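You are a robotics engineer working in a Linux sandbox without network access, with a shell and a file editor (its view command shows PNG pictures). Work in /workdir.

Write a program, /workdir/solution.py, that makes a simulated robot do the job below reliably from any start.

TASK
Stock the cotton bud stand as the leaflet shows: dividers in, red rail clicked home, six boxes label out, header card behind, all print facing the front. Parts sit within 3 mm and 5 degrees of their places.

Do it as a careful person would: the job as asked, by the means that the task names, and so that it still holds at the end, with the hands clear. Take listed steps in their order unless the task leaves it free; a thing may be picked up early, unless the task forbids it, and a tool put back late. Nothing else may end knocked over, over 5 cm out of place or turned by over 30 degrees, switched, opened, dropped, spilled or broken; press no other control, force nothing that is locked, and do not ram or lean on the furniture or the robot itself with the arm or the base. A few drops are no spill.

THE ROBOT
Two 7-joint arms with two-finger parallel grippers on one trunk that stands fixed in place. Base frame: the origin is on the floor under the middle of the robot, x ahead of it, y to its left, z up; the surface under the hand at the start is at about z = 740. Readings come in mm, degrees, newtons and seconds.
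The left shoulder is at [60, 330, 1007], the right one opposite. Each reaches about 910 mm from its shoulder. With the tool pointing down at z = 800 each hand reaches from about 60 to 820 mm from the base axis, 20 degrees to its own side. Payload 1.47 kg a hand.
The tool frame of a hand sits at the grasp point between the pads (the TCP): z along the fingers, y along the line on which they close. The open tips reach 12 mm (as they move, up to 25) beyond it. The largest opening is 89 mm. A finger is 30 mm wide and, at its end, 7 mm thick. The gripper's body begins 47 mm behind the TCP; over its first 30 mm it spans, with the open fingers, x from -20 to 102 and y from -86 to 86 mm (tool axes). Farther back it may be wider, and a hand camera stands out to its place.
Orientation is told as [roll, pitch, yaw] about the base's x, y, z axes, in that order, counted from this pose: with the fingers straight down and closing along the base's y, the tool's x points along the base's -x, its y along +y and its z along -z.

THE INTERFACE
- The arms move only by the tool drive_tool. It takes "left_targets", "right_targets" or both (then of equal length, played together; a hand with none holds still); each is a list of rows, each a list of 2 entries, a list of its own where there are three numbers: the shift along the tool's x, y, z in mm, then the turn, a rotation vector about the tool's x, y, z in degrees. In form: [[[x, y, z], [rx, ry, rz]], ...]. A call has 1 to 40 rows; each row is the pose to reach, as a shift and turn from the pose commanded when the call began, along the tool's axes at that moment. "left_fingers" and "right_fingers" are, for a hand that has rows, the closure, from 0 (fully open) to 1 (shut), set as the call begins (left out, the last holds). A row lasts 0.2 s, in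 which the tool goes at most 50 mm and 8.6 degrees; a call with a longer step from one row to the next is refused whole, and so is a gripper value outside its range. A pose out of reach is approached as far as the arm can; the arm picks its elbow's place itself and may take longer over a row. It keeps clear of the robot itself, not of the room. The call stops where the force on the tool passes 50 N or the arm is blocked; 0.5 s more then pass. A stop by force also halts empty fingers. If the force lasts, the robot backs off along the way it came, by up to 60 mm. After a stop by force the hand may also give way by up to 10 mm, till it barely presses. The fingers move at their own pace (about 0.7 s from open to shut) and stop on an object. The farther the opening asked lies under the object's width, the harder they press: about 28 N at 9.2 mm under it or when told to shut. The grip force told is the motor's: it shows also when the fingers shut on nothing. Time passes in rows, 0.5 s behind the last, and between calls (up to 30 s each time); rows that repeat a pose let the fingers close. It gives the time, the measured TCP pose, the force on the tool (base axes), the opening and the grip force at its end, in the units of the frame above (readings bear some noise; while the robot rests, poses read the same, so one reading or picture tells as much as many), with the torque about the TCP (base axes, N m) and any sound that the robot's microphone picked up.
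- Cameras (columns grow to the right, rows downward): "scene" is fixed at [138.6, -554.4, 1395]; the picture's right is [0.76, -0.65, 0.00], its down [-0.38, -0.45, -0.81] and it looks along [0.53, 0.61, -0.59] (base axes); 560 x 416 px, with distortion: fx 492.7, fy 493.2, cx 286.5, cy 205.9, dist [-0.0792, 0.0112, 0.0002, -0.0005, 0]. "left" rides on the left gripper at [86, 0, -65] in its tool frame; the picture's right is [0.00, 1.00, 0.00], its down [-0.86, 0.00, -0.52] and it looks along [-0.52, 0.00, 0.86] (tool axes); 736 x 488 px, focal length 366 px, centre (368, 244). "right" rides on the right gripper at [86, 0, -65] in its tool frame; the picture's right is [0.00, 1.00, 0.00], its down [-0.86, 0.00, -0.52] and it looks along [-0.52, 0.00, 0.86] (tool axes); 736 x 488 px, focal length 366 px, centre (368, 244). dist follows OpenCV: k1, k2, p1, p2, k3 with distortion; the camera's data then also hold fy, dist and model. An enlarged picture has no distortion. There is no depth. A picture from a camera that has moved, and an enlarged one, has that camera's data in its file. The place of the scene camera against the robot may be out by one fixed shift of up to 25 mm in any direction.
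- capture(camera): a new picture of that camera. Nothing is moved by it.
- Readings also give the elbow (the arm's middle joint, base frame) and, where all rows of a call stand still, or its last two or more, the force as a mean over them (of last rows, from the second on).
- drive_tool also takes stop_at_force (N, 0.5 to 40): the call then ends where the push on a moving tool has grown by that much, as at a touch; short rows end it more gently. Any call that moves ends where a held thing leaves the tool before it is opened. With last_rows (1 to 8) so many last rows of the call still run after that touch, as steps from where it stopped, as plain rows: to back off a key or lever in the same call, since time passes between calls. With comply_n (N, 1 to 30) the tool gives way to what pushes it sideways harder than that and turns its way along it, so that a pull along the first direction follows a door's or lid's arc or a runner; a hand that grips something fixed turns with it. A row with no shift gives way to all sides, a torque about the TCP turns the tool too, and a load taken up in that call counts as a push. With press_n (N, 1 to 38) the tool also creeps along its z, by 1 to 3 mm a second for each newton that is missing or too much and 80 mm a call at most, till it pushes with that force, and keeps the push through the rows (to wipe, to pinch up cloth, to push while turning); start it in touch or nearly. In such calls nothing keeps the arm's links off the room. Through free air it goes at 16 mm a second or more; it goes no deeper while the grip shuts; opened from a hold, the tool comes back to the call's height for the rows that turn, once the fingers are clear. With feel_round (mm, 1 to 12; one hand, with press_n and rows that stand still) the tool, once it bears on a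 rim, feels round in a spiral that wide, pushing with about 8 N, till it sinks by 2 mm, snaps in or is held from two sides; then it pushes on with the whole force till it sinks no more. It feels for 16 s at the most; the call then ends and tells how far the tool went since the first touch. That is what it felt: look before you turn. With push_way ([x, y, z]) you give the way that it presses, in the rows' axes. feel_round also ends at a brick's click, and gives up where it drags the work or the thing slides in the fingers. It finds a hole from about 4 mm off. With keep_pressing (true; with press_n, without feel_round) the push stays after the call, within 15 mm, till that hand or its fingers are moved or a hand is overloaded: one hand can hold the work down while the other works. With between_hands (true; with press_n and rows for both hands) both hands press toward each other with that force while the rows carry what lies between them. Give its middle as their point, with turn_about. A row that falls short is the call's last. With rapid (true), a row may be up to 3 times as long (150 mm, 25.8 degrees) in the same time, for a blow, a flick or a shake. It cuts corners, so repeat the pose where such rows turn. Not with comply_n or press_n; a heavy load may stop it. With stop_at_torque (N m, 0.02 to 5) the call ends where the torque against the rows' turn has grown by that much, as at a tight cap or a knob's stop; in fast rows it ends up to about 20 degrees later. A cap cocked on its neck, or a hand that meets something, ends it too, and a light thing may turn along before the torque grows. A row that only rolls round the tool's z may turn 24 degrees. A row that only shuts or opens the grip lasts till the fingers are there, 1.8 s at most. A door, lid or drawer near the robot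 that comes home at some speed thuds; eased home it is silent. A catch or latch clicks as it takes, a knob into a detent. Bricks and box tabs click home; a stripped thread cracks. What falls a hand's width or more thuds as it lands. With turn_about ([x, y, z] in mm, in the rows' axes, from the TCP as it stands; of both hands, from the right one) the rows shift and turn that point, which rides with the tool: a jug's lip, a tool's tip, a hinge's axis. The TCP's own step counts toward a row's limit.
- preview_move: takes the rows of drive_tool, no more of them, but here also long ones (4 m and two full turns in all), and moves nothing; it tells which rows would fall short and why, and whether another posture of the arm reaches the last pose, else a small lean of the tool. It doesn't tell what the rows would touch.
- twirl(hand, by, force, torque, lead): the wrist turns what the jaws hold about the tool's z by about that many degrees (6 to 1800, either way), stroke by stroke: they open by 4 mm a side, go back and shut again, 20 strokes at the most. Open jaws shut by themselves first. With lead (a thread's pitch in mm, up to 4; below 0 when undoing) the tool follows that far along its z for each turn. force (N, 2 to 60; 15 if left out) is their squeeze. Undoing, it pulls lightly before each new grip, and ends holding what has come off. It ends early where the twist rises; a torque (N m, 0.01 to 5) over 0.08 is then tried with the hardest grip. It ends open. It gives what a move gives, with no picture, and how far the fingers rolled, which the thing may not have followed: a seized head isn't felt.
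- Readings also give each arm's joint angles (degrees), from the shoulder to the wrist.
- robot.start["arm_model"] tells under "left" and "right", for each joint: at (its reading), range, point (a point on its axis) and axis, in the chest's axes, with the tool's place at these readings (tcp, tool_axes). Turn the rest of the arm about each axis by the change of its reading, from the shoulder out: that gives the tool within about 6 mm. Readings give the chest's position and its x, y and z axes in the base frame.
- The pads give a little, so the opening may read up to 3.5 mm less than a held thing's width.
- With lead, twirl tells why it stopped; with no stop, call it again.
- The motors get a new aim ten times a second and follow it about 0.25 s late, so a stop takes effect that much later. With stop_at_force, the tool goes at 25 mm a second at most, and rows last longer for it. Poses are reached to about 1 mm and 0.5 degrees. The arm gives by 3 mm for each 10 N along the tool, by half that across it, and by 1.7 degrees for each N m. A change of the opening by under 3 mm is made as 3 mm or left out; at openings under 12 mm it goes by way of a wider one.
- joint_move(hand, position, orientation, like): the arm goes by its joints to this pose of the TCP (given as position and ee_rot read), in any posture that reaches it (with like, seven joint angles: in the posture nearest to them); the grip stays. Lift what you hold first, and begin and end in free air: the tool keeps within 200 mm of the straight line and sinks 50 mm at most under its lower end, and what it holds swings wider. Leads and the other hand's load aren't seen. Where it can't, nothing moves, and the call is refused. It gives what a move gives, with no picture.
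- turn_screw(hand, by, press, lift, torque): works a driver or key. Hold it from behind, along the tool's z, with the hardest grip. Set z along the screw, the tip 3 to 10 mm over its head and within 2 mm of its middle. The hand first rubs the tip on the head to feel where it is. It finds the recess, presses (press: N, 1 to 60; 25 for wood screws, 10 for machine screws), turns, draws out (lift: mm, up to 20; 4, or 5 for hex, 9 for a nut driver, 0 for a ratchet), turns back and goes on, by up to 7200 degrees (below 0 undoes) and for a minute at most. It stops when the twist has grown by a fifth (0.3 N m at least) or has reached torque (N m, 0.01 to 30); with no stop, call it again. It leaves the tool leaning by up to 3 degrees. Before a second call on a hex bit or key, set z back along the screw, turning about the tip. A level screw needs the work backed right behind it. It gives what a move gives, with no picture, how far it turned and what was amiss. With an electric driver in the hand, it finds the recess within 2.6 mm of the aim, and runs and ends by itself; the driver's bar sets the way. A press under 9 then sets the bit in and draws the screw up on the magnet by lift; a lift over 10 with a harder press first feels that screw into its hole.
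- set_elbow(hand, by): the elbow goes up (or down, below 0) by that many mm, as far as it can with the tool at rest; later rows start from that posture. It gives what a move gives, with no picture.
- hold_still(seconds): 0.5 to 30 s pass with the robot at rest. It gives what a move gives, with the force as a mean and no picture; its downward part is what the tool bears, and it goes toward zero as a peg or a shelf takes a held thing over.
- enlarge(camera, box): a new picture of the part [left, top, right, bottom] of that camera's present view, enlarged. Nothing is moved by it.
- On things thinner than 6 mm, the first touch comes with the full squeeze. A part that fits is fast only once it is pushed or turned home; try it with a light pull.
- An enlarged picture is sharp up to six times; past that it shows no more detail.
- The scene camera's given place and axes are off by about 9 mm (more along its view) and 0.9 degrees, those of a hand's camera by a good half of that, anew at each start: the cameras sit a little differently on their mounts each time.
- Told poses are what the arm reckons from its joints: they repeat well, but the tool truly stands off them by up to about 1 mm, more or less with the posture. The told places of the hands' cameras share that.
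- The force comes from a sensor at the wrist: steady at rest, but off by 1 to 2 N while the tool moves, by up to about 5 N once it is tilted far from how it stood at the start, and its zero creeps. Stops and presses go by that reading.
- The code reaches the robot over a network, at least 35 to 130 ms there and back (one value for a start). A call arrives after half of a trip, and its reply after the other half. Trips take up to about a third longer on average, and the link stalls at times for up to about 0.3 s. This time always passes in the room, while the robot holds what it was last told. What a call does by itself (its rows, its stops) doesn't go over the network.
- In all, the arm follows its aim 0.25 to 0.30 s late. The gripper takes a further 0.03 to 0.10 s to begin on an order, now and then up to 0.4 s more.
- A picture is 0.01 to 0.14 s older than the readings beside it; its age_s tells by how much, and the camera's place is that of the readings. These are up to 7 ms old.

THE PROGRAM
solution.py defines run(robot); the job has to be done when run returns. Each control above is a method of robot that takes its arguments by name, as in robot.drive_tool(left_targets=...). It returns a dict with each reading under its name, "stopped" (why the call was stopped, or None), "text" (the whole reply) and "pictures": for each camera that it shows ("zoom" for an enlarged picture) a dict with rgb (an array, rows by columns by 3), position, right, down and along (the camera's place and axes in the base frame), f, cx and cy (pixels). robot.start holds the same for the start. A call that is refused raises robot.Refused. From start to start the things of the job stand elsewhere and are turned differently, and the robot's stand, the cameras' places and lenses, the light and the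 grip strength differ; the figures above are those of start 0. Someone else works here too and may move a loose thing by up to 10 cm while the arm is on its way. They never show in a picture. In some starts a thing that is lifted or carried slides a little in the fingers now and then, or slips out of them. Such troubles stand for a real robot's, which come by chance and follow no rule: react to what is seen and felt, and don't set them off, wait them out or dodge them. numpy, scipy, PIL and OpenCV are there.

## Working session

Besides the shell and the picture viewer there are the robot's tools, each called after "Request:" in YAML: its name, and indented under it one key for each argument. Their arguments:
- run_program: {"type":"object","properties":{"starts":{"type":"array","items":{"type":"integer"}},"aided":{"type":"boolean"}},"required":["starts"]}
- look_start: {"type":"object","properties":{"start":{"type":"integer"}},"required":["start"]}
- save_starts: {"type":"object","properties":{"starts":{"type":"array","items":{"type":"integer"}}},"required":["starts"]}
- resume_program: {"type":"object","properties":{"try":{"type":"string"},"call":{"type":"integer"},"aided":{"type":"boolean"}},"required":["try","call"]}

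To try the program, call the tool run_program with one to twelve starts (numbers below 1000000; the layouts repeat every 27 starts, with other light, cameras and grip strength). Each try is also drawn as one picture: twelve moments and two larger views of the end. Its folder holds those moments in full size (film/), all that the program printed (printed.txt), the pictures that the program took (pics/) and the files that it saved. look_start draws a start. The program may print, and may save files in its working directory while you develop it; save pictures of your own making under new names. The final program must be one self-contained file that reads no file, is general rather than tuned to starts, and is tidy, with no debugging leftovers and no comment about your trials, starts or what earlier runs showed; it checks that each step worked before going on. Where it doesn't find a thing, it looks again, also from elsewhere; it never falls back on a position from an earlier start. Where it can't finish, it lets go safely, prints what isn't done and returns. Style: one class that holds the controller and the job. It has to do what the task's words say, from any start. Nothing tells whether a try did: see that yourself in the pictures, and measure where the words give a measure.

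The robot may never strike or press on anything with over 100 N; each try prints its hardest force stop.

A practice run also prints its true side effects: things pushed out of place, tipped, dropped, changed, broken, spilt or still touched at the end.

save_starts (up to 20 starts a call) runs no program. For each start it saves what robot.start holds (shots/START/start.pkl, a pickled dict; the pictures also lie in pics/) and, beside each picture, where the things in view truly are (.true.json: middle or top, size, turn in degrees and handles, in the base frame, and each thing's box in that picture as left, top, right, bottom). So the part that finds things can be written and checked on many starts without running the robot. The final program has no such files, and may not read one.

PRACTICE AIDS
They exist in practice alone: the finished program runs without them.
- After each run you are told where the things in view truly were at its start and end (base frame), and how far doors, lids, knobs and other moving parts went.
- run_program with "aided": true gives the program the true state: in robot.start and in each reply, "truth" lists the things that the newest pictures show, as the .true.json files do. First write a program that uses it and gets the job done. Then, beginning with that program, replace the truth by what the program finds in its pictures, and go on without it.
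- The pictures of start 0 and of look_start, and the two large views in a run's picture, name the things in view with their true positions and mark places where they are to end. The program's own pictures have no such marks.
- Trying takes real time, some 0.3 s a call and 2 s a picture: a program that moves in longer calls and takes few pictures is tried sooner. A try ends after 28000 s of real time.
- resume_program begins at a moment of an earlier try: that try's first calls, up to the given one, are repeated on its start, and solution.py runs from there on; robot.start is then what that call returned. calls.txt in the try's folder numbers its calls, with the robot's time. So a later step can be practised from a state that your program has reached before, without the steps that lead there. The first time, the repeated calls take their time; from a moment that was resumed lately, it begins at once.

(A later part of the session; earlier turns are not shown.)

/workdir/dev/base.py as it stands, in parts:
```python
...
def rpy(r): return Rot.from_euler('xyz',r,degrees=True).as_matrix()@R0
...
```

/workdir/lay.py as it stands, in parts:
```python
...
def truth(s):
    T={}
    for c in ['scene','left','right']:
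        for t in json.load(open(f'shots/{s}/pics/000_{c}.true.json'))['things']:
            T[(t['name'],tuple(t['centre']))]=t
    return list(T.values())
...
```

View /workdir/m.png

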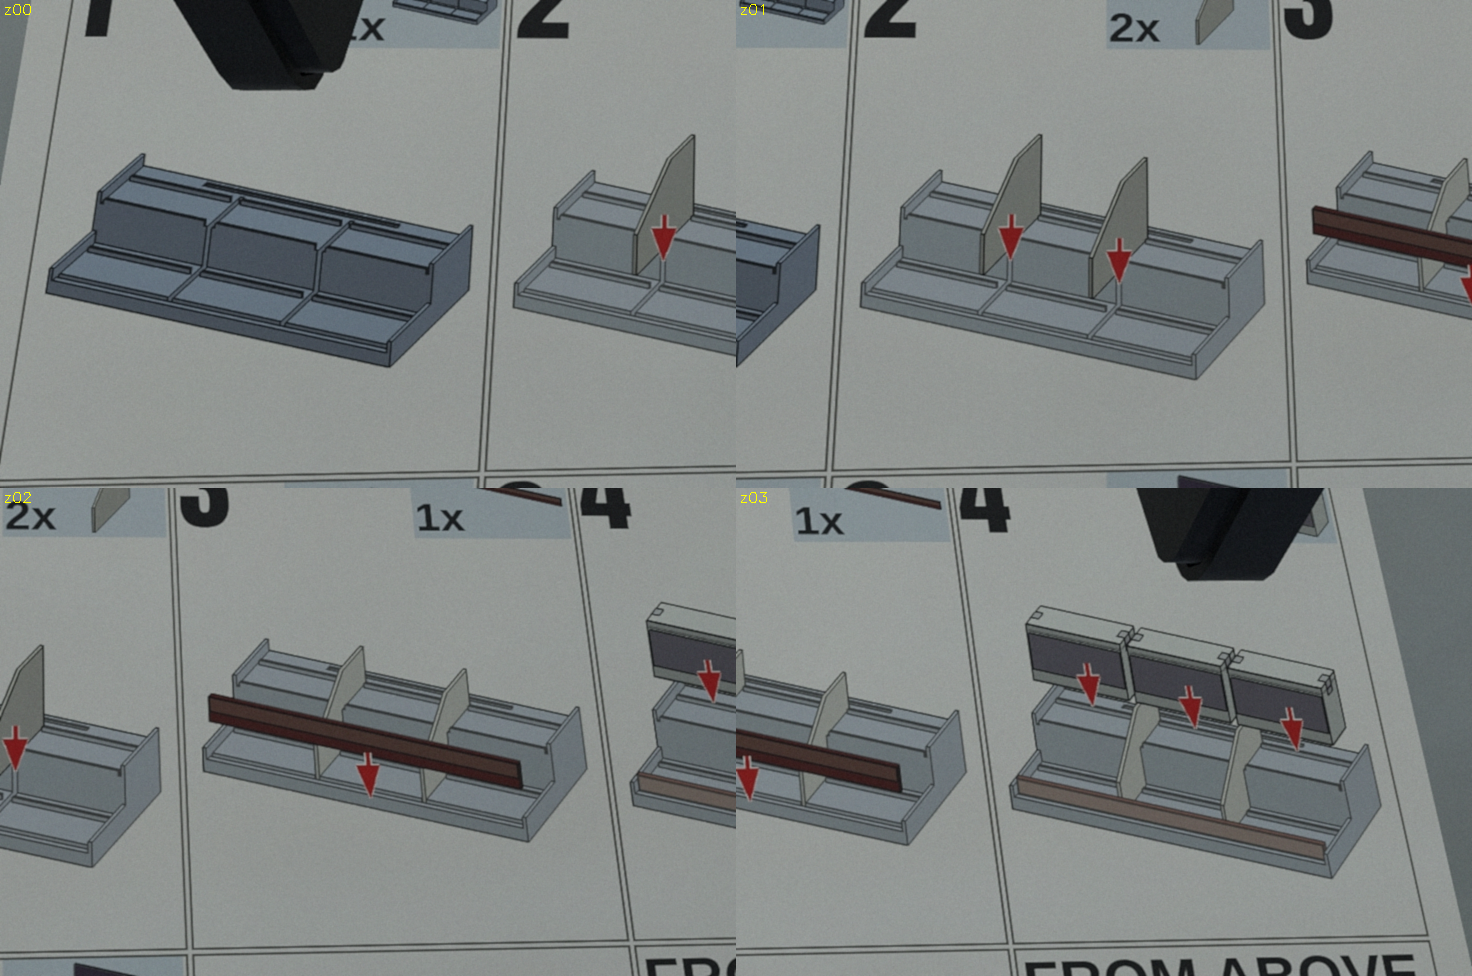

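View /workdir/m2.png

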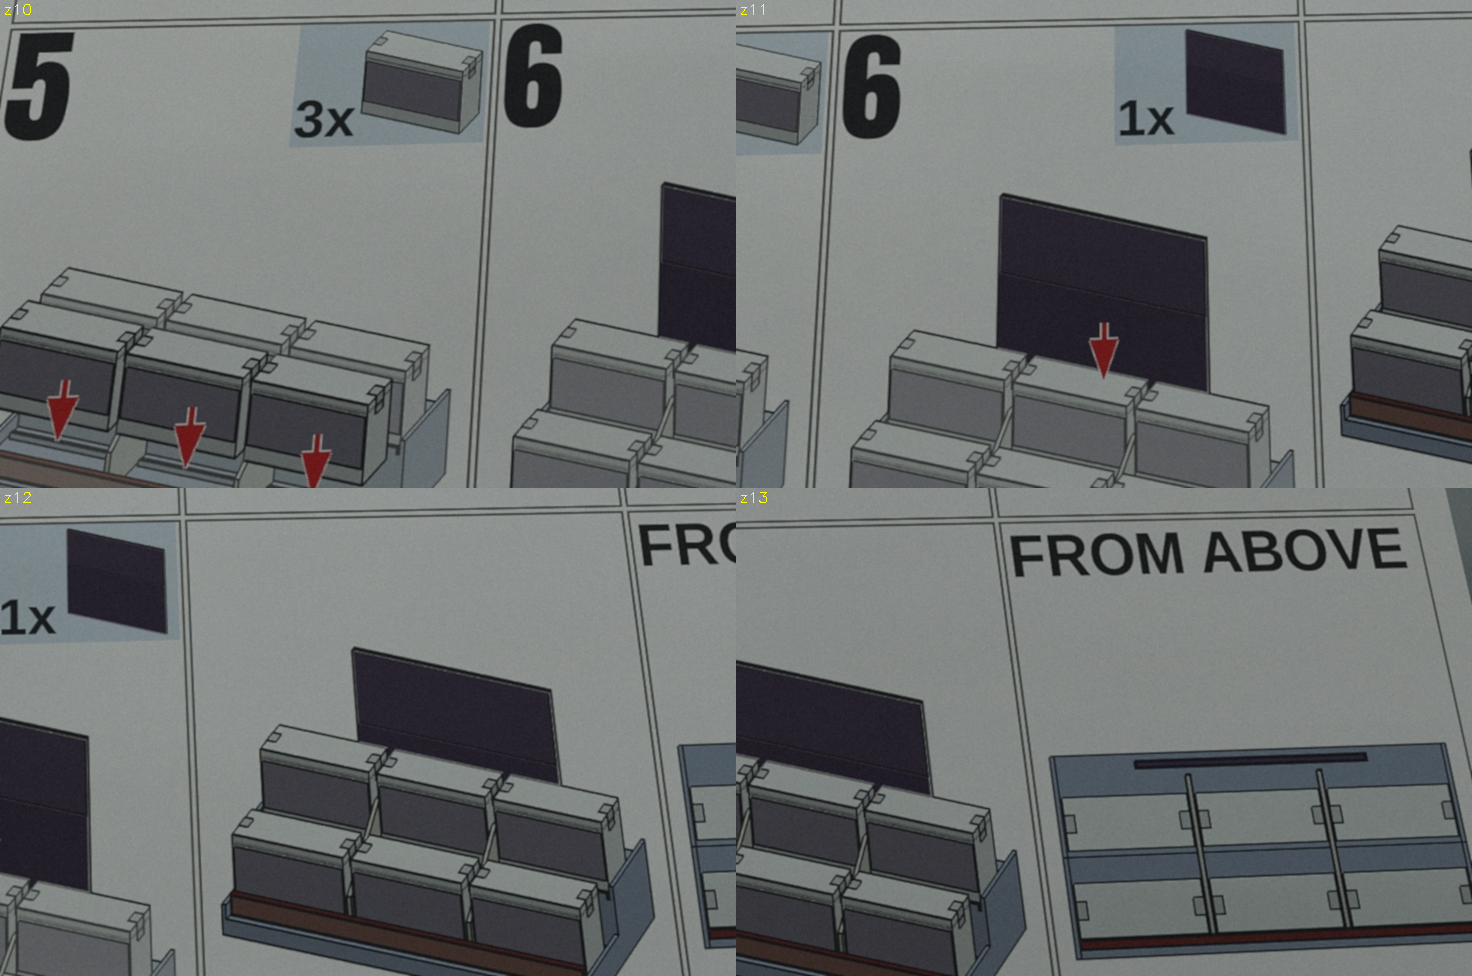

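View /workdir/m3.png

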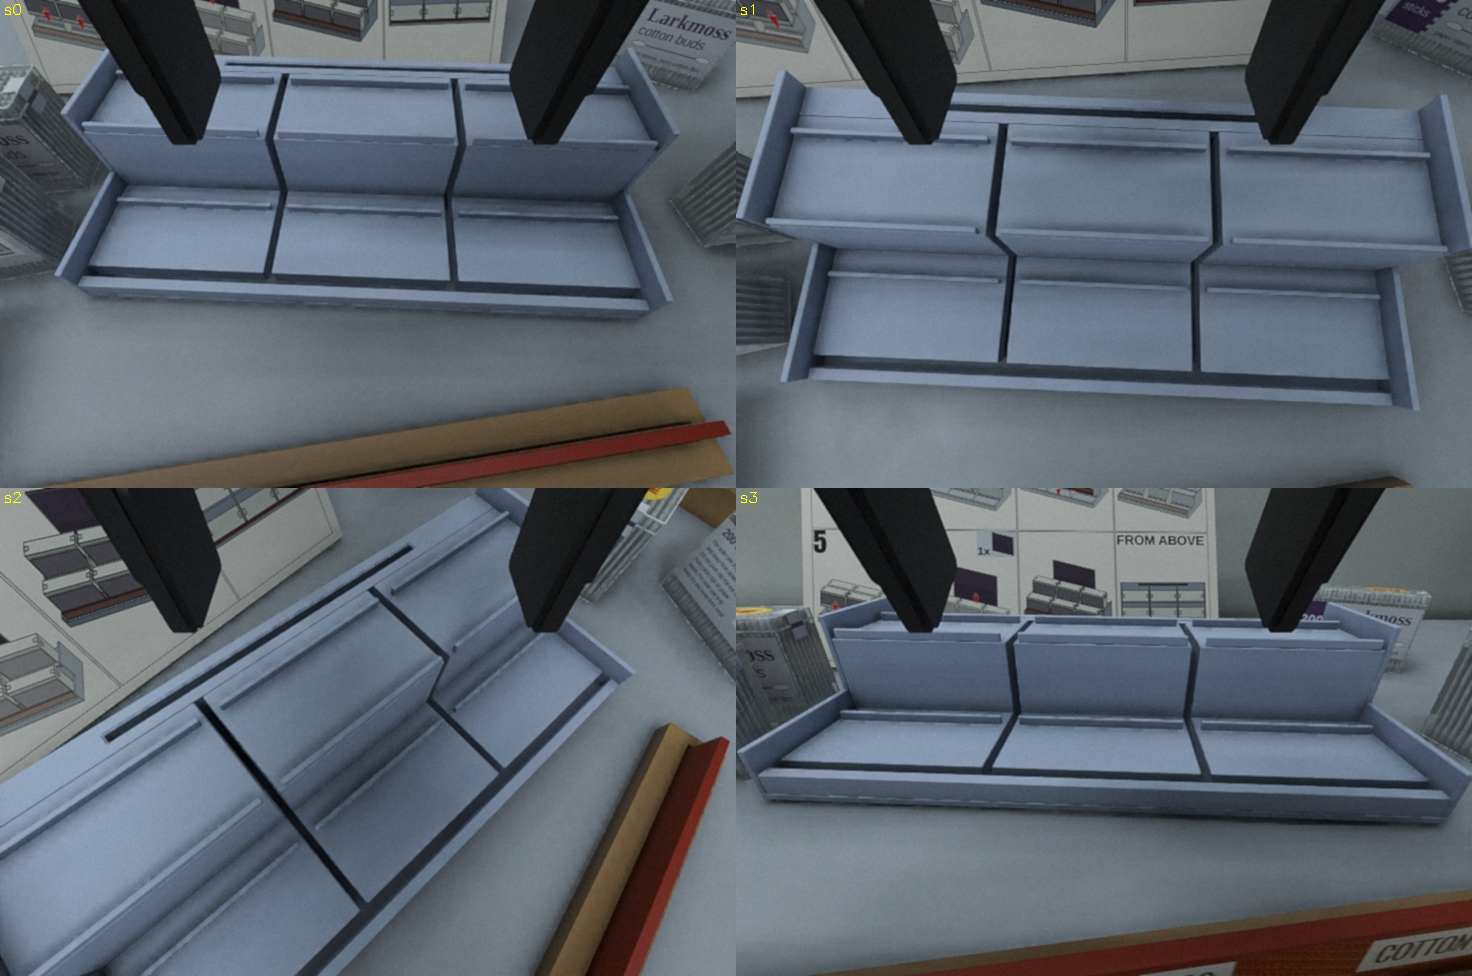

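```bash
cd /workdir; cat > dev/kin.py <<'E'
import numpy as np,pickle
from scipy.spatial.transform import Rotation as Rot
def rotm(a,t):
    K=np.array([[0,-a[2],a[1]],[a[2],0,-a[0]],[-a[1],a[0],0]]);return np.eye(3)+np.sin(t)*K+(1-np.cos(t))*K@K
class Arm:
    def __init__(s,m,chest=(0,0,1007)):
        s.q0=np.radians(m['at']);s.P=np.array(m['point'])+chest;s.A=np.array(m['axis']);s.A/=np.linalg.norm(s.A,axis=1)[:,None]
        s.tcp=np.array(m['tcp'])+chest;s.R=np.array(m['tool_axes']).T;s.rng=np.radians(m['range'])
    def fk(s,q):
        R=np.eye(3);t=np.zeros(3);P=[];A=[]
        for i in range(7):
            P.append(R@s.P[i]+t);A.append(R@s.A[i])
            r=rotm(s.A[i],q[i]-s.q0[i]);t=t+R@(s.P[i]-r@s.P[i]);R=R@r
        return R@s.tcp+t,R@s.R,np.array(P),np.array(A)
if __name__=='__main__':
    np.set_printoptions(precision=2,suppress=True)
    for st in (0,1):
      d=pickle.load(open(f'shots/{st}/start.pkl','rb'))
      for h in('left','right'):
        a=Arm(d['arm_model'][h]);p,R,P,A=a.fk(np.zeros(7));print(h,p,'\n',R,'\n',np.hstack([P,A]))
E
python3 dev/kin.py; python3 - <<'E'
import sys;sys.path.insert(0,'/workdir')
import os;os.chdir('/workdir')
from lay import truth
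import numpy as np,pickle
for s in range(27):
    T=truth(s);st=[t for t in T if t['name']=='cotton bud stand'][0]
    bx=[t for t in T if 'bud box' in t['name']]
    far=max(bx,key=lambda t:np.hypot(t['centre'][0]-60,abs(t['centre'][1])-330))
    hc=[t for t in T if t['name']=='header card'][0]
    print(s,st['centre'],st['yaw'],'far',far['centre'],far['yaw'],round(np.hypot(far['centre'][0]-60,abs(far['centre'][1])-330)),'card',hc['centre'],hc['yaw'])
for s in range(40):
    d=pickle.load(open(f'shots/{s}/start.pkl','rb'))
    p=d['pictures']['left'];q=d['pictures']['right']
    if s%6==0: print(p['f'],p['cx'],p['cy'],q['f'],p.keys(),p['position']-d['left_position'],q['position']-d['right_position'])
E
```

```text
left [ -41.14  329.91 1889.36] 
 [[-1. -0. -0.]
 [ 0. -1. -0.]
 [-0. -0.  1.]] 
 [[  60.    330.   1007.      0.      0.     -1.  ]
 [  60.    330.   1007.      0.      1.      0.  ]
 [  59.94  329.98 1299.99   -0.      0.     -1.  ]
 [ 112.45  329.96 1300.03    0.      1.     -0.  ]
 [  34.97  329.95 1642.54   -0.      0.     -1.  ]
 [  34.97  329.95 1642.54   -0.      1.     -0.  ]
 [ -41.11  329.95 1739.56    0.      0.     -1.  ]]
right [ -41.14 -329.94 1889.29] 
 [[-1. -0. -0.]
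 [ 0. -1.  0.]
 [-0.  0.  1.]] 
 [[  60.   -330.   1007.      0.      0.      1.  ]
 [  60.   -330.   1007.     -0.      1.      0.  ]
 [  59.98 -329.95 1300.04   -0.     -0.      1.  ]
 [ 112.46 -329.98 1300.     -0.      1.     -0.  ]
 [  34.93 -330.04 1642.51    0.     -0.      1.  ]
 [  34.93 -330.04 1642.51   -0.      1.      0.  ]
 [ -41.14 -330.   1739.49   -0.      0.      1.  ]]
left [ -40.87  330.17 1889.36] 
 [[-1.  0.  0.]
 [-0. -1.  0.]
 [ 0.  0.  1.]] 
 [[  60.    330.   1007.      0.      0.     -1.  ]
 [  60.    330.   1007.      0.      1.      0.  ]
 [  60.08  330.   1300.01   -0.      0.     -1.  ]
 [ 112.55  329.96 1300.01    0.      1.     -0.  ]
 [  35.06  329.99 1642.49   -0.     -0.     -1.  ]
 [  35.06  329.99 1642.49   -0.      1.     -0.  ]
 [ -40.95  330.09 1739.56   -0.     -0.     -1.  ]]
right [ -41.04 -330.01 1889.13] 
 [[-1.  0.  0.]
 [-0. -1. -0.]
 [ 0. -0.  1.]] 
 [[  60.   -330.   1007.      0.      0.      1.  ]
 [  60.   -330.   1007.     -0.      1.      0.  ]
 [  60.03 -329.95 1300.04    0.     -0.      1.  ]
 [ 112.53 -330.02 1299.95   -0.      1.     -0.  ]
 [  35.04 -330.01 1642.41    0.      0.      1.  ]
 [  35.04 -330.01 1642.41   -0.      1.     -0.  ]
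 [ -41.02 -330.03 1739.33    0.     -0.      1.  ]]
0 [636.0, 111.0, 780.0] -93.0 far [814.0, -159.0, 778.0] -120.0 773 card [643.0, 544.0, 841.0] -17.0
1 [671.0, 46.0, 780.0] -84.0 far [735.0, -262.0, 778.0] -59.0 678 card [700.0, 500.0, 841.0] 21.0
2 [692.0, 91.0, 780.0] -96.0 far [753.0, 352.0, 778.0] -95.0 693 card [602.0, 532.0, 841.0] -14.0
3 [633.0, -50.0, 780.0] -89.0 far [800.0, 216.0, 778.0] 31.0 749 card [674.0, 405.0, 841.0] 16.0
4 [679.0, 33.0, 780.0] -93.0 far [771.0, 316.0, 778.0] -94.0 711 card [727.0, 491.0, 841.0] 26.0
5 [655.0, 134.0, 780.0] -95.0 far [802.0, 391.0, 778.0] -85.0 745 card [652.0, 589.0, 841.0] -4.0
6 [656.0, 108.0, 780.0] -97.0 far [832.0, 336.0, 778.0] -93.0 772 card [514.0, 533.0, 841.0] 13.0
7 [655.0, 117.0, 780.0] -88.0 far [721.0, -192.0, 778.0] -110.0 675 card [560.0, 522.0, 841.0] -12.0
8 [716.0, 98.0, 780.0] -89.0 far [852.0, -160.0, 778.0] -115.0 810 card [643.0, 538.0, 841.0] 4.0
9 [686.0, 44.0, 780.0] -88.0 far [773.0, -283.0, 778.0] -8.0 715 card [735.0, 474.0, 841.0] 3.0
10 [669.0, 41.0, 780.0] -100.0 far [725.0, -226.0, 778.0] -95.0 673 card [583.0, 474.0, 841.0] 11.0
11 [700.0, 94.0, 780.0] -89.0 far [785.0, -187.0, 778.0] -21.0 739 card [729.0, 519.0, 841.0] -3.0
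12 [643.0, 145.0, 780.0] -96.0 far [777.0, -115.0, 778.0] -84.0 749 card [606.0, 565.0, 841.0] 1.0
13 [681.0, 16.0, 780.0] -90.0 far [763.0, -283.0, 778.0] -111.0 705 card [583.0, 412.0, 841.0] -10.0
14 [704.0, 151.0, 780.0] -92.0 far [830.0, -119.0, 778.0] -47.0 798 card [685.0, 594.0, 841.0] 26.0
15 [739.0, -6.0, 780.0] -94.0 far [741.0, -288.0, 778.0] -78.0 682 card [687.0, 455.0, 841.0] -19.0
16 [643.0, 100.0, 780.0] -90.0 far [775.0, 380.0, 778.0] -138.0 717 card [546.0, 522.0, 841.0] -3.0
17 [660.0, -8.0, 780.0] -89.0 far [750.0, -311.0, 778.0] 36.0 690 card [657.0, 449.0, 841.0] -29.0
18 [672.0, 44.0, 780.0] -89.0 far [813.0, 284.0, 778.0] -90.0 754 card [679.0, 500.0, 841.0] 11.0
19 [753.0, 85.0, 780.0] -88.0 far [757.0, -176.0, 778.0] -80.0 714 card [684.0, 543.0, 841.0] 13.0
20 [697.0, -3.0, 780.0] -84.0 far [756.0, 275.0, 778.0] -109.0 698 card [675.0, 441.0, 841.0] 15.0
21 [706.0, -38.0, 780.0] -88.0 far [722.0, -283.0, 778.0] 37.0 664 card [691.0, 379.0, 841.0] -7.0
22 [689.0, 96.0, 780.0] -87.0 far [794.0, -161.0, 778.0] -63.0 753 card [733.0, 499.0, 841.0] 2.0
23 [693.0, 108.0, 780.0] -92.0 far [760.0, -179.0, 778.0] -93.0 716 card [764.0, 549.0, 841.0] 6.0
24 [639.0, -57.0, 780.0] -87.0 far [796.0, 170.0, 778.0] -69.0 753 card [629.0, 396.0, 841.0] 20.0
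25 [624.0, 111.0, 780.0] -93.0 far [804.0, -140.0, 778.0] 177.0 768 card [522.0, 528.0, 841.0] -4.0
26 [658.0, 43.0, 780.0] -84.0 far [751.0, -233.0, 778.0] -51.0 698 card [519.0, 460.0, 841.0] -4.0
366.3 368.0 244.0 366.3 dict_keys(['position', 'right', 'down', 'along', 'f', 'cx', 'cy', 'age_s', 'rgb']) [-85.5  -0.1  64.5] [-87.2   0.7  64. ]
366.3 368.0 244.0 366.3 dict_keys(['position', 'right', 'down', 'along', 'f', 'cx', 'cy', 'age_s', 'rgb']) [-86.   -0.5  64.3] [-86.5   0.8  63.9]
366.3 368.0 244.0 366.3 dict_keys(['position', 'right', 'down', 'along', 'f', 'cx', 'cy', 'age_s', 'rgb']) [-85.9  -0.1  64.5] [-86.7   0.7  64.1]
366.3 368.0 244.0 366.3 dict_keys(['position', 'right', 'down', 'along', 'f', 'cx', 'cy', 'age_s', 'rgb']) [-85.8   0.1  64.4] [-86.9   0.5  64.2]
366.3 368.0 244.0 366.3 dict_keys(['position', 'right', 'down', 'along', 'f', 'cx', 'cy', 'age_s', 'rgb']) [-86.8  -0.1  64.6] [-86.   -0.6  64.4]
366.3 368.0 244.0 366.3 dict_keys(['position', 'right', 'down', 'along', 'f', 'cx', 'cy', 'age_s', 'rgb']) [-87.1  -0.2  64.2] [-85.7  -0.4  63.9]
366.3 368.0 244.0 366.3 dict_keys(['position', 'right', 'down', 'along', 'f', 'cx', 'cy', 'age_s', 'rgb']) [-86.   -0.1  64.5] [-87.1   0.4  64. ]
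```

```bash
cd /workdir; cat > t.py <<'E'
import pickle,glob,numpy as np,sys
sys.path.insert(0,'dev')
from base import rpy,Rot
from kin import Arm
np.set_printoptions(precision=2,suppress=True,linewidth=200)
d0=pickle.load(open('shots/0/start.pkl','rb'));a=Arm(d0['arm_model']['left'])
for f in sorted(glob.glob('runs/00[45]*/[as]?.pkl')):
    d=pickle.load(open(f,'rb'));p=d['pic'];r=d['r']
    if 'left_position' not in r: print(r.keys());continue
    R=rpy(r['left_ee_rot']);P=np.array(r['left_position'])
    C=np.array([p['right'],p['down'],p['along']]).T
    pk,Rk,_,_=a.fk(np.radians(r['left_joint angles']))
    print(f,R.T@(p['position']-P),Rot.from_matrix(R.T@C).as_rotvec(degrees=True),pk-P,Rot.from_matrix(R.T@Rk).as_rotvec(degrees=True))
d=pickle.load(open('runs/005_start0/z00.pkl','rb'));print({k:v for k,v in d['pic'].items() if k!='rgb'},d['pic']['rgb'].shape,d['r'])
d=pickle.load(open('runs/005_start0/a1.pkl','rb'));print({k:v for k,v in d['pic'].items() if k!='rgb'},d['pic']['rgb'].shape,d['r'])
E
python3 t.py
```

```text
dict_keys(['stopped', 'text', 'taken', 'truth'])
dict_keys(['stopped', 'text', 'taken', 'truth'])
dict_keys(['stopped', 'text', 'taken', 'truth'])
dict_keys(['stopped', 'text', 'taken', 'truth'])
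dict_keys(['stopped', 'text', 'taken', 'truth'])
dict_keys(['stopped', 'text', 'taken', 'truth'])
dict_keys(['stopped', 'text', 'taken', 'truth'])
{'position': array([554.4, 199.8, 944.8]), 'right': array([ 0.,  1., -0.]), 'down': array([0.24, 0.  , 0.97]), 'along': array([ 0.97, -0.  , -0.24]), 'f': 1348.1, 'cx': -213.4, 'cy': 34.2, 'age_s': 0.025} (488, 736, 3) {'stopped': None, 'text': '3.68 times; it has an f, cx and cy of its own', '3.68 times; it has an f, cx and cy of its own': '', 'truth': [{'name': 'cotton bud stand', 'centre': [636.0, 111.0, 780.0], 'size': [349.0, 161.0, 80.0], 'yaw': -93.0, 'tilt': 0, 'foot_top_z': [740.0, 820.0]}, {'name': 'lane divider', 'centre': [631.0, 505.0, 798.0], 'size': [127.0, 4.0, 105.0], 'yaw': -17.0, 'tilt': 0, 'foot_top_z': [746.0, 851.0]}, {'name': 'lane divider', 'centre': [619.0, -329.0, 798.0], 'size': [127.0, 4.0, 105.0], 'yaw': -3.0, 'tilt': 0, 'foot_top_z': [746.0, 851.0]}, {'name': 'header card', 'centre': [643.0, 544.0, 841.0], 'size': [200.0, 4.0, 190.0], 'yaw': -17.0, 'tilt': 1, 'foot_top_z': [746.0, 936.0]}, {'name': 'new bud box', 'centre': [482.0, 357.0, 778.0], 'size': [107.0, 43.0, 76.0], 'yaw': -167.0, 'tilt': 0, 'foot_top_z': [740.0, 816.0]}, {'name': 'new bud box', 'centre': [593.0, 369.0, 778.0], 'size': [107.0, 43.0, 76.0], 'yaw': 103.0, 'tilt': 0, 'foot_top_z': [740.0, 816.0]}, {'name': 'new bud box', 'centre': [668.0, 378.0, 778.0], 'size': [107.0, 43.0, 76.0], 'yaw': -84.0, 'tilt': 0, 'foot_top_z': [740.0, 816.0]}, {'name': 'new bud box', 'centre': [518.0, -187.0, 778.0], 'size': [107.0, 43.0, 76.0], 'yaw': -27.0, 'tilt': 0, 'foot_top_z': [740.0, 816.0]}, {'name': 'new bud box', 'centre': [630.0, -175.0, 778.0], 'size': [107.0, 43.0, 76.0], 'yaw': 98.0, 'tilt': 0, 'foot_top_z': [740.0, 816.0]}, {'name':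 'new bud box', 'centre': [814.0, -159.0, 778.0], 'size': [107.0, 43.0, 76.0], 'yaw': -120.0, 'tilt': 0, 'foot_top_z': [740.0, 816.0]}, {'name': 'price rail', 'centre': [463.0, 114.0, 761.0], 'size': [338.0, 6.0, 32.0], 'yaw': -82.0, 'tilt': 0, 'foot_top_z': [745.0, 777.0]}, {'name': 'leaflet', 'centre': [872.0, 201.0, 873.0], 'size': [420.0, 193.0, 265.0], 'yaw': -86.0, 'tilt': 0, 'foot_top_z': [740.0, 1005.0]}, {'name': 'almond tester', 'centre': [520.0, -435.0, 792.0], 'size': [44.0, 44.0, 105.0], 'yaw': -10.0, 'tilt': 0, 'foot_top_z': [740.0, 845.0]}, {'name': 'rail rest', 'centre': [463.0, 114.0, 747.0], 'size': [360.0, 40.0, 14.0], 'yaw': -82.0, 'tilt': 0, 'foot_top_z': [740.0, 754.0]}, {'name': 'wild fig tester', 'centre': [605.0, -425.0, 792.0], 'size': [44.0, 44.0, 105.0], 'yaw': -78.0, 'tilt': 0, 'foot_top_z': [740.0, 845.0]}, {'name': 'divider rest', 'centre': [619.0, -329.0, 755.0], 'size': [150.0, 50.0, 30.0], 'yaw': -3.0, 'tilt': 0, 'foot_top_z': [740.0, 770.0]}]}
{'position': array([554.1, 199.2, 944.6]), 'right': array([ 0.,  1., -0.]), 'down': array([0.24, 0.  , 0.97]), 'along': array([ 0.97, -0.  , -0.24]), 'f': 366.3, 'cx': 368.0, 'cy': 244.0, 'age_s': 0.031} (488, 736, 3) {'stopped': None, 'text': 'taken', 'taken': '', 'truth': [{'name': 'cotton bud stand', 'centre': [636.0, 111.0, 780.0], 'size': [349.0, 161.0, 80.0], 'yaw': -93.0, 'tilt': 0, 'foot_top_z': [740.0, 820.0]}, {'name': 'lane divider', 'centre': [631.0, 505.0, 798.0], 'size': [127.0, 4.0, 105.0], 'yaw': -17.0, 'tilt': 0, 'foot_top_z': [746.0, 851.0]}, {'name': 'lane divider', 'centre': [619.0, -329.0, 798.0], 'size': [127.0, 4.0, 105.0], 'yaw': -3.0, 'tilt': 0, 'foot_top_z': [746.0, 851.0]}, {'name': 'header card', 'centre': [643.0, 544.0, 841.0], 'size': [200.0, 4.0, 190.0], 'yaw': -17.0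, 'tilt': 1, 'foot_top_z': [746.0, 936.0]}, {'name': 'new bud box', 'centre': [482.0, 357.0, 778.0], 'size': [107.0, 43.0, 76.0], 'yaw': -167.0, 'tilt': 0, 'foot_top_z': [740.0, 816.0]}, {'name': 'new bud box', 'centre': [593.0, 369.0, 778.0], 'size': [107.0, 43.0, 76.0], 'yaw': 103.0, 'tilt': 0, 'foot_top_z': [740.0, 816.0]}, {'name': 'new bud box', 'centre': [668.0, 378.0, 778.0], 'size': [107.0, 43.0, 76.0], 'yaw': -84.0, 'tilt': 0, 'foot_top_z': [740.0, 816.0]}, {'name': 'new bud box', 'centre': [518.0, -187.0, 778.0], 'size': [107.0, 43.0, 76.0], 'yaw': -27.0, 'tilt': 0, 'foot_top_z': [740.0, 816.0]}, {'name': 'new bud box', 'centre': [630.0, -175.0, 778.0], 'size': [107.0, 43.0, 76.0], 'yaw': 98.0, 'tilt': 0, 'foot_top_z': [740.0, 816.0]}, {'name': 'new bud box', 'centre': [814.0, -159.0, 778.0], 'size': [107.0, 43.0, 76.0], 'yaw': -120.0, 'tilt': 0, 'foot_top_z': [740.0, 816.0]}, {'name': 'price rail', 'centre': [463.0, 114.0, 761.0], 'size': [338.0, 6.0, 32.0], 'yaw': -82.0, 'tilt': 0, 'foot_top_z': [745.0, 777.0]}, {'name': 'leaflet', 'centre': [872.0, 201.0, 873.0], 'size': [420.0, 193.0, 265.0], 'yaw': -86.0, 'tilt': 0, 'foot_top_z': [740.0, 1005.0]}, {'name': 'almond tester', 'centre': [520.0, -435.0, 792.0], 'size': [44.0, 44.0, 105.0], 'yaw': -10.0, 'tilt': 0, 'foot_top_z': [740.0, 845.0]}, {'name': 'rail rest', 'centre': [463.0, 114.0, 747.0], 'size': [360.0, 40.0, 14.0], 'yaw': -82.0, 'tilt': 0, 'foot_top_z': [740.0, 754.0]}, {'name': 'wild fig tester', 'centre': [605.0, -425.0, 792.0], 'size': [44.0, 44.0, 105.0], 'yaw': -78.0, 'tilt': 0, 'foot_top_z': [740.0, 845.0]}, {'name': 'divider rest', 'centre': [619.0, -329.0, 755.0], 'size': [150.0, 50.0, 30.0], 'yaw': -3.0, 'tilt': 0, 'foot_top_z': [740.0, 770.0]}]}
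```

```bash
cd /workdir; cat > dev/base.py <<'E'
import numpy as np, cv2, pickle
from scipy.spatial.transform import Rotation as Rot
np.set_printoptions(precision=2,suppress=True,linewidth=200)
R0=np.diag([-1.,1,-1])
def rpy(r): return Rot.from_euler('xyz',r,degrees=True).as_matrix()@R0
def torpy(R): return Rot.from_matrix(R@R0).as_euler('xyz',degrees=True)
def rot(ax,a): return Rot.from_rotvec(np.array(ax,float)*a,degrees=True).as_matrix()
def rotm(a,t):
    K=np.array([[0,-a[2],a[1]],[a[2],0,-a[0]],[-a[1],a[0],0]]);return np.eye(3)+np.sin(t)*K+(1-np.cos(t))*K@K
class Arm:
    def __init__(s,m,chest=(0,0,1007)):
        s.q0=np.radians(m['at']);s.P=np.array(m['point'])+chest;s.A=np.array(m['axis']);s.A/=np.linalg.norm(s.A,axis=1)[:,None]
        s.tcp=np.array(m['tcp'])+chest;s.R=np.array(m['tool_axes']).T;s.rng=np.radians(m['range'])
    def fk(s,q):
        R=np.eye(3);t=np.zeros(3);P=[];A=[]
        for i in range(7):
            P.append(R@s.P[i]+t);A.append(R@s.A[i])
            r=rotm(s.A[i],q[i]-s.q0[i]);t=t+R@(s.P[i]-r@s.P[i]);R=R@r
        return R@s.tcp+t,R@s.R,np.array(P),np.array(A)
    def ik(s,p,R,q=None):
        if q is None:
            az=np.arctan2(p[1]-s.P[0][1],p[0]-60)*s.A[0][2]
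            best=None
            for j7 in (-120,0,120):
                r=s.ik(p,R,np.array([az,.3,0,1.6,0,1.2,np.radians(j7)]))
                if best is None or r[1]+abs(r[0][2])*.01<best[1]+abs(best[0][2])*.01: best=r
            return best
        for it in range(100):
            pp,RR,P,A=s.fk(q)
            e=np.r_[(p-pp)/300,Rot.from_matrix(R@RR.T).as_rotvec()]
            if np.linalg.norm(e)<1e-4: break
            J=np.vstack([np.cross(A,pp-P).T/300,A.T])
            dq=J.T@np.linalg.solve(J@J.T+1e-3*np.eye(6),e)
            q=np.clip(q+dq*min(1,.3/np.abs(dq).max()),s.rng[:,0]+.03,s.rng[:,1]-.03)
        return q,np.linalg.norm(e)*300
class B:
    def __init__(s,robot):
        s.r=robot; s.last=robot.start; s.n=0
        s.cmd={h:s.meas(h) for h in('left','right')}
        s.arm={h:Arm(robot.start['arm_model'][h]) for h in s.cmd} if 'arm_model' in robot.start else None
    def meas(s,h): return np.array(s.last[h+'_position']),rpy(s.last[h+'_ee_rot'])
    def rep(s,tag,h):
        print(tag,h,s.last['time_s'],s.last[h+'_position'],s.last[h+'_ee_rot'],s.last['stopped'],'q',s.last[h+'_joint angles'],'F',s.last[h+'_wrist_force'],s.last[h+'_ft_torque'],'w',s.last[h+'_grip_width'],s.last[h+'_grip_force'],[l for l in s.last['text'].split('\n') if not l.startswith(('left','right','chest','time'))])
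    def go(s,h,p,R,fing=None,step=45,astep=8,hold=0,**kw):
        p0,Q=s.cmd[h]; p=np.array(p,float)
        d=Q.T@(p-p0); w=Rot.from_matrix(Q.T@R).as_rotvec(degrees=True)
        n=int(max(1,np.ceil(np.linalg.norm(d)/step),np.ceil(np.linalg.norm(w)/astep)))
        rows=[[list(d*k/n),list(w*k/n)] for k in range(1,n+1)]
        rows+=[rows[-1]]*hold
        a={h+'_targets':rows}
        if fing is not None: a[h+'_fingers']=fing
        s.last=s.r.drive_tool(**a,**kw)
        s.cmd[h]=(p,R)
        m=s.meas(h)
        s.rep('go %s'%p.round(1),h)
        if s.last['stopped'] or np.linalg.norm(m[0]-p)>4: s.cmd[h]=m
        return s.last
    def jm(s,h,p,R):
        q,e=s.arm[h].ik(np.array(p,float),R)
        print('ik',np.degrees(q),e)
        s.last=s.r.joint_move(hand=h,position=[float(x) for x in p],orientation=list(torpy(R)),like=list(np.degrees(q)))
        s.cmd[h]=(np.array(p,float),R); s.rep('jm',h)
    def still(s,t=.5):
        s.last=s.r.hold_still(seconds=t)
    def snap(s,name,h):
        s.still(); s.rep('  still',h)
        r=s.r.capture(camera=h); return s.save(name,r,h,h)
    def zoom(s,name,h,box):
        r=s.r.enlarge(camera=h,box=box); return s.save(name,r,'zoom',h)
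    def save(s,name,r,cam,h):
        pic=r['pictures'][cam]
        cv2.imwrite(name+'.png',pic['rgb'][:,:,::-1])
        pickle.dump({'pic':pic,'hand':h,'truth':r.get('truth'),'r':{k:v for k,v in s.last.items() if k!='pictures'}},open(name+'.pkl','wb'))
        return pic
def lookat(target,dist,az,el,flip=False):
    """tool pose whose camera looks at target along azimuth az, el below the horizon"""
    a,e=np.radians([az,el]);al=np.array([np.cos(a)*np.cos(e),np.sin(a)*np.cos(e),-np.sin(e)])
    ri=np.array([-np.sin(a),np.cos(a),0])*(-1 if flip else 1);dn=np.cross(al,ri)
    C=np.array([ri,dn,al]).T;Ct=np.array([[0,1,0],[-.8563,0,-.5165],[-.5165,0,.8563]]).T
    R=C@Ct.T;R=Rot.from_matrix(R).as_matrix()
    return np.array(target)-al*dist-R@np.array([86,0,-65]),R
E
cat dev/base.py > solution.py; cat >> solution.py <<'E'
def run(robot):
    b=B(robot)
    b.jm('right',[400,-450,1050],rpy([0,0,-90]))
    b.snap('r0','right')
    k=0
    for p,o in [([560,111,950],[0,0,0]),([560,211,900],[0,0,0]),([560,11,900],[0,0,0]),([500,111,880],[0,-20,0]),([600,111,900],[0,0,45]),([620,111,900],[0,0,90]),([640,200,900],[0,0,90]),([640,40,950],[0,0,90]),([640,111,900],[0,0,135]),([640,111,900],[0,0,180]),([680,111,920],[0,-25,180]),([680,211,880],[0,15,180]),([640,111,900],[0,0,225]),([640,111,900],[0,0,270]),([640,211,900],[0,0,270])]:
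        if o[2]==180: R=rot([0,1,0],-abs(o[1]))@rpy([0,0,180])
        else: R=rpy(o)
        b.go('left',p,R)
        b.snap(f's{k:02d}','left');k+=1
    print(robot.preview_move(left_targets=[[[0,0,0],[0,0,-300]],[[300,0,0],[0,0,0]]])['text'])
    b.go('left',[400,300,950],rpy([0,0,180]))
    for f in [0,.25,.5,.75,.95,1]:
        b.go('left',[400,300,950],rpy([0,0,180]),fing=f,hold=4); b.snap(f'f{int(f*100):03d}','left')
    # push the stand's left wall sideways
    b.go('left',[610,305,900],rpy([0,0,90]))
    b.go('left',[610,240,900],rpy([0,0,90]))
    b.go('left',[590,240,790],rpy([0,0,90]),stop_at_force=5)
    b.go('left',[590,300,790],rpy([0,0,90]),stop_at_force=12)
    b.still();b.rep('push','left')
    b.snap('pushed','left')
E
```

```text
(no output)
```

Request:
run_program:
  starts: [0]
  aided: true

```text
start 0: the program ran to its end; ended at 84 s after 75 calls; force stops 0; side effects: none; picture: runs/006_start0/film.png
truly, at the start (base frame, mm): cotton bud stand middle [636.0, 111.0, 780.0], turned -93.0 degrees; lane divider middle [631.0, 505.0, 798.0], turned -17.0 degrees; lane divider middle [619.0, -329.0, 798.0], turned -3.0 degrees; header card middle [643.0, 544.0, 841.0], turned -17.0 degrees; new bud box middle [482.0, 357.0, 778.0], turned -167.0 degrees; new bud box middle [593.0, 369.0, 778.0], turned 103.0 degrees; new bud box middle [668.0, 378.0, 778.0], turned -84.0 degrees; new bud box middle [518.0, -187.0, 778.0], turned -27.0 degrees; new bud box middle [630.0, -175.0, 778.0], turned 98.0 degrees; new bud box middle [814.0, -159.0, 778.0], turned -120.0 degrees; price rail middle [463.0, 114.0, 761.0], turned -82.0 degrees; rail rest middle [463.0, 114.0, 747.0], turned -82.0 degrees
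truly, at the end (base frame, mm): cotton bud stand middle [636.0, 112.0, 780.0], turned -93.0 degrees; new bud box middle [482.0, 357.0, 778.0], turned -167.0 degrees; new bud box middle [593.0, 369.0, 778.0], turned 103.0 degrees; new bud box middle [668.0, 378.0, 778.0], turned -84.0 degrees; new bud box middle [518.0, -187.0, 778.0], turned -27.0 degrees; new bud box middle [630.0, -175.0, 778.0], turned 98.0 degrees; new bud box middle [814.0, -159.0, 778.0], turned -120.0 degrees; price rail middle [463.0, 114.0, 761.0], turned -82.0 degrees; rail rest middle [463.0, 114.0, 747.0], turned -82.0 degrees; almond tester middle [520.0, -435.0, 792.0], turned -10.0 degrees; almond ticket middle [480.0, -585.0, 771.0], turned -90.0 degrees; wild fig tester middle [605.0, -425.0, 792.0], turned -78.0 degrees; wild fig ticket middle [480.0, -660.0, 771.0], turned -90.0 degrees; ticket rest middle [480.0, -660.0, 751.0], turned -90.0 degrees; divider rest middle [619.0, -329.0, 755.0], turned -3.0 degrees; olive leaf tester middle [690.0, -435.0, 792.0], turned -110.0 degrees
25.4, 40.6, -128.8, 141.3, 32.9, 70.2, -23.5] F [-0.1, 0.0, 0.1] [0.0, -0.01, 0.0] w 43.9 0.0 []
go [400. 300. 950.] left 62.0 [400.5, 299.5, 950.0] [0.2, 0.2, -179.9] None q [125.4, 40.6, -128.8, 141.3, 32.9, 70.2, -23.5] F [-0.1, -0.1, 0.2] [0.01, -0.01, 0.0] w 22.1 0.1 []
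  still left 63.1 [400.5, 299.5, 950.0] [0.2, 0.2, -179.9] None q [125.4, 40.6, -128.8, 141.3, 32.9, 70.2, -23.5] F [-0.1, -0.1, 0.2] [0.01, -0.02, 0.0] w 22.1 0.1 []
go [400. 300. 950.] left 65.3 [400.5, 299.5, 950.0] [0.2, 0.2, -179.9] None q [125.4, 40.6, -128.8, 141.3, 32.9, 70.2, -23.5] F [0.0, -0.1, 0.2] [0.01, 0.01, 0.0] w 4.1 0.1 []
  still left 66.5 [400.5, 299.5, 950.0] [0.2, 0.2, -179.9] None q [125.4, 40.6, -128.8, 141.3, 32.9, 70.2, -23.5] F [-0.1, -0.1, 0.2] [0.02, -0.02, 0.0] w 4.1 0.0 []
go [400. 300. 950.] left 68.5 [400.5, 299.5, 950.0] [0.2, 0.2, -179.9] None q [125.4, 40.6, -128.8, 141.3, 32.9, 70.2, -23.5] F [-0.2, 0.0, 0.1] [0.01, -0.04, 0.0] w 0.0 22.9 []
  still left 69.6 [400.5, 299.5, 950.0] [0.2, 0.2, -179.9] None q [125.4, 40.6, -128.8, 141.3, 32.9, 70.2, -23.5] F [-0.1, -0.1, 0.1] [0.02, -0.02, 0.01] w 0.0 22.7 []
go [610. 305. 900.] left 72.9 [609.9, 305.2, 899.6] [0.0, 0.2, 90.1] None q [131.3, -33.9, -118.0, 102.3, -32.9, 64.2, -65.6] F [-0.1, -0.1, 0.1] [0.03, -0.02, 0.01] w 0.0 22.8 []
go [610. 240. 900.] left 73.9 [610.0, 239.7, 899.7] [-0.1, 0.1, 90.2] None q [138.8, -35.8, -117.8, 100.4, -34.6, 65.4, -58.0] F [-0.3, 0.0, 0.0] [0.0, -0.04, 0.0] w 0.0 22.9 []
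go [590. 240. 790.] left 79.1 [590.0, 239.8, 789.8] [-0.1, 0.2, 90.2] None q [142.0, -41.5, -126.3, 109.9, -43.0, 51.2, -52.1] F [-0.3, 0.1, 0.3] [-0.02, -0.04, 0.0] w 0.0 22.6 []
go [590. 300. 790.] left 81.6 [589.7, 269.0, 790.3] [-0.2, 0.3, 89.8] stopped in row 2 (left hand): the force on the tool changed by as much as was asked; the commanded pose now lies on the row's line, as far along as the tool got q [137.5, -41.4, -125.2, 111.0, -43.6, 51.0, -55.1] F [-0.2, 0.1, 0.1] [-0.01, -0.03, 0.0] w 0.0 22.7 ["stopped in row 2 (left hand): the force on the tool changed by as much as was asked; the commanded pose now lies on the row's line, as far along as the tool got"]
push left 82.7 [590.2, 268.7, 790.5] [0.2, 0.0, 89.8] None q [138.0, -41.5, -125.3, 110.5, -43.5, 51.8, -55.0] F [-0.1, -0.1, 0.1] [0.03, -0.01, -0.01] w 0.0 23.0 []
  still left 83.9 [590.0, 268.6, 790.5] [0.2, 0.0, 89.8] None q [138.0, -41.5, -125.3, 110.5, -43.5, 51.8, -55.0] F [-0.1, -0.2, 0.0] [0.02, -0.01, 0.0] w 0.0 22.3 []
```

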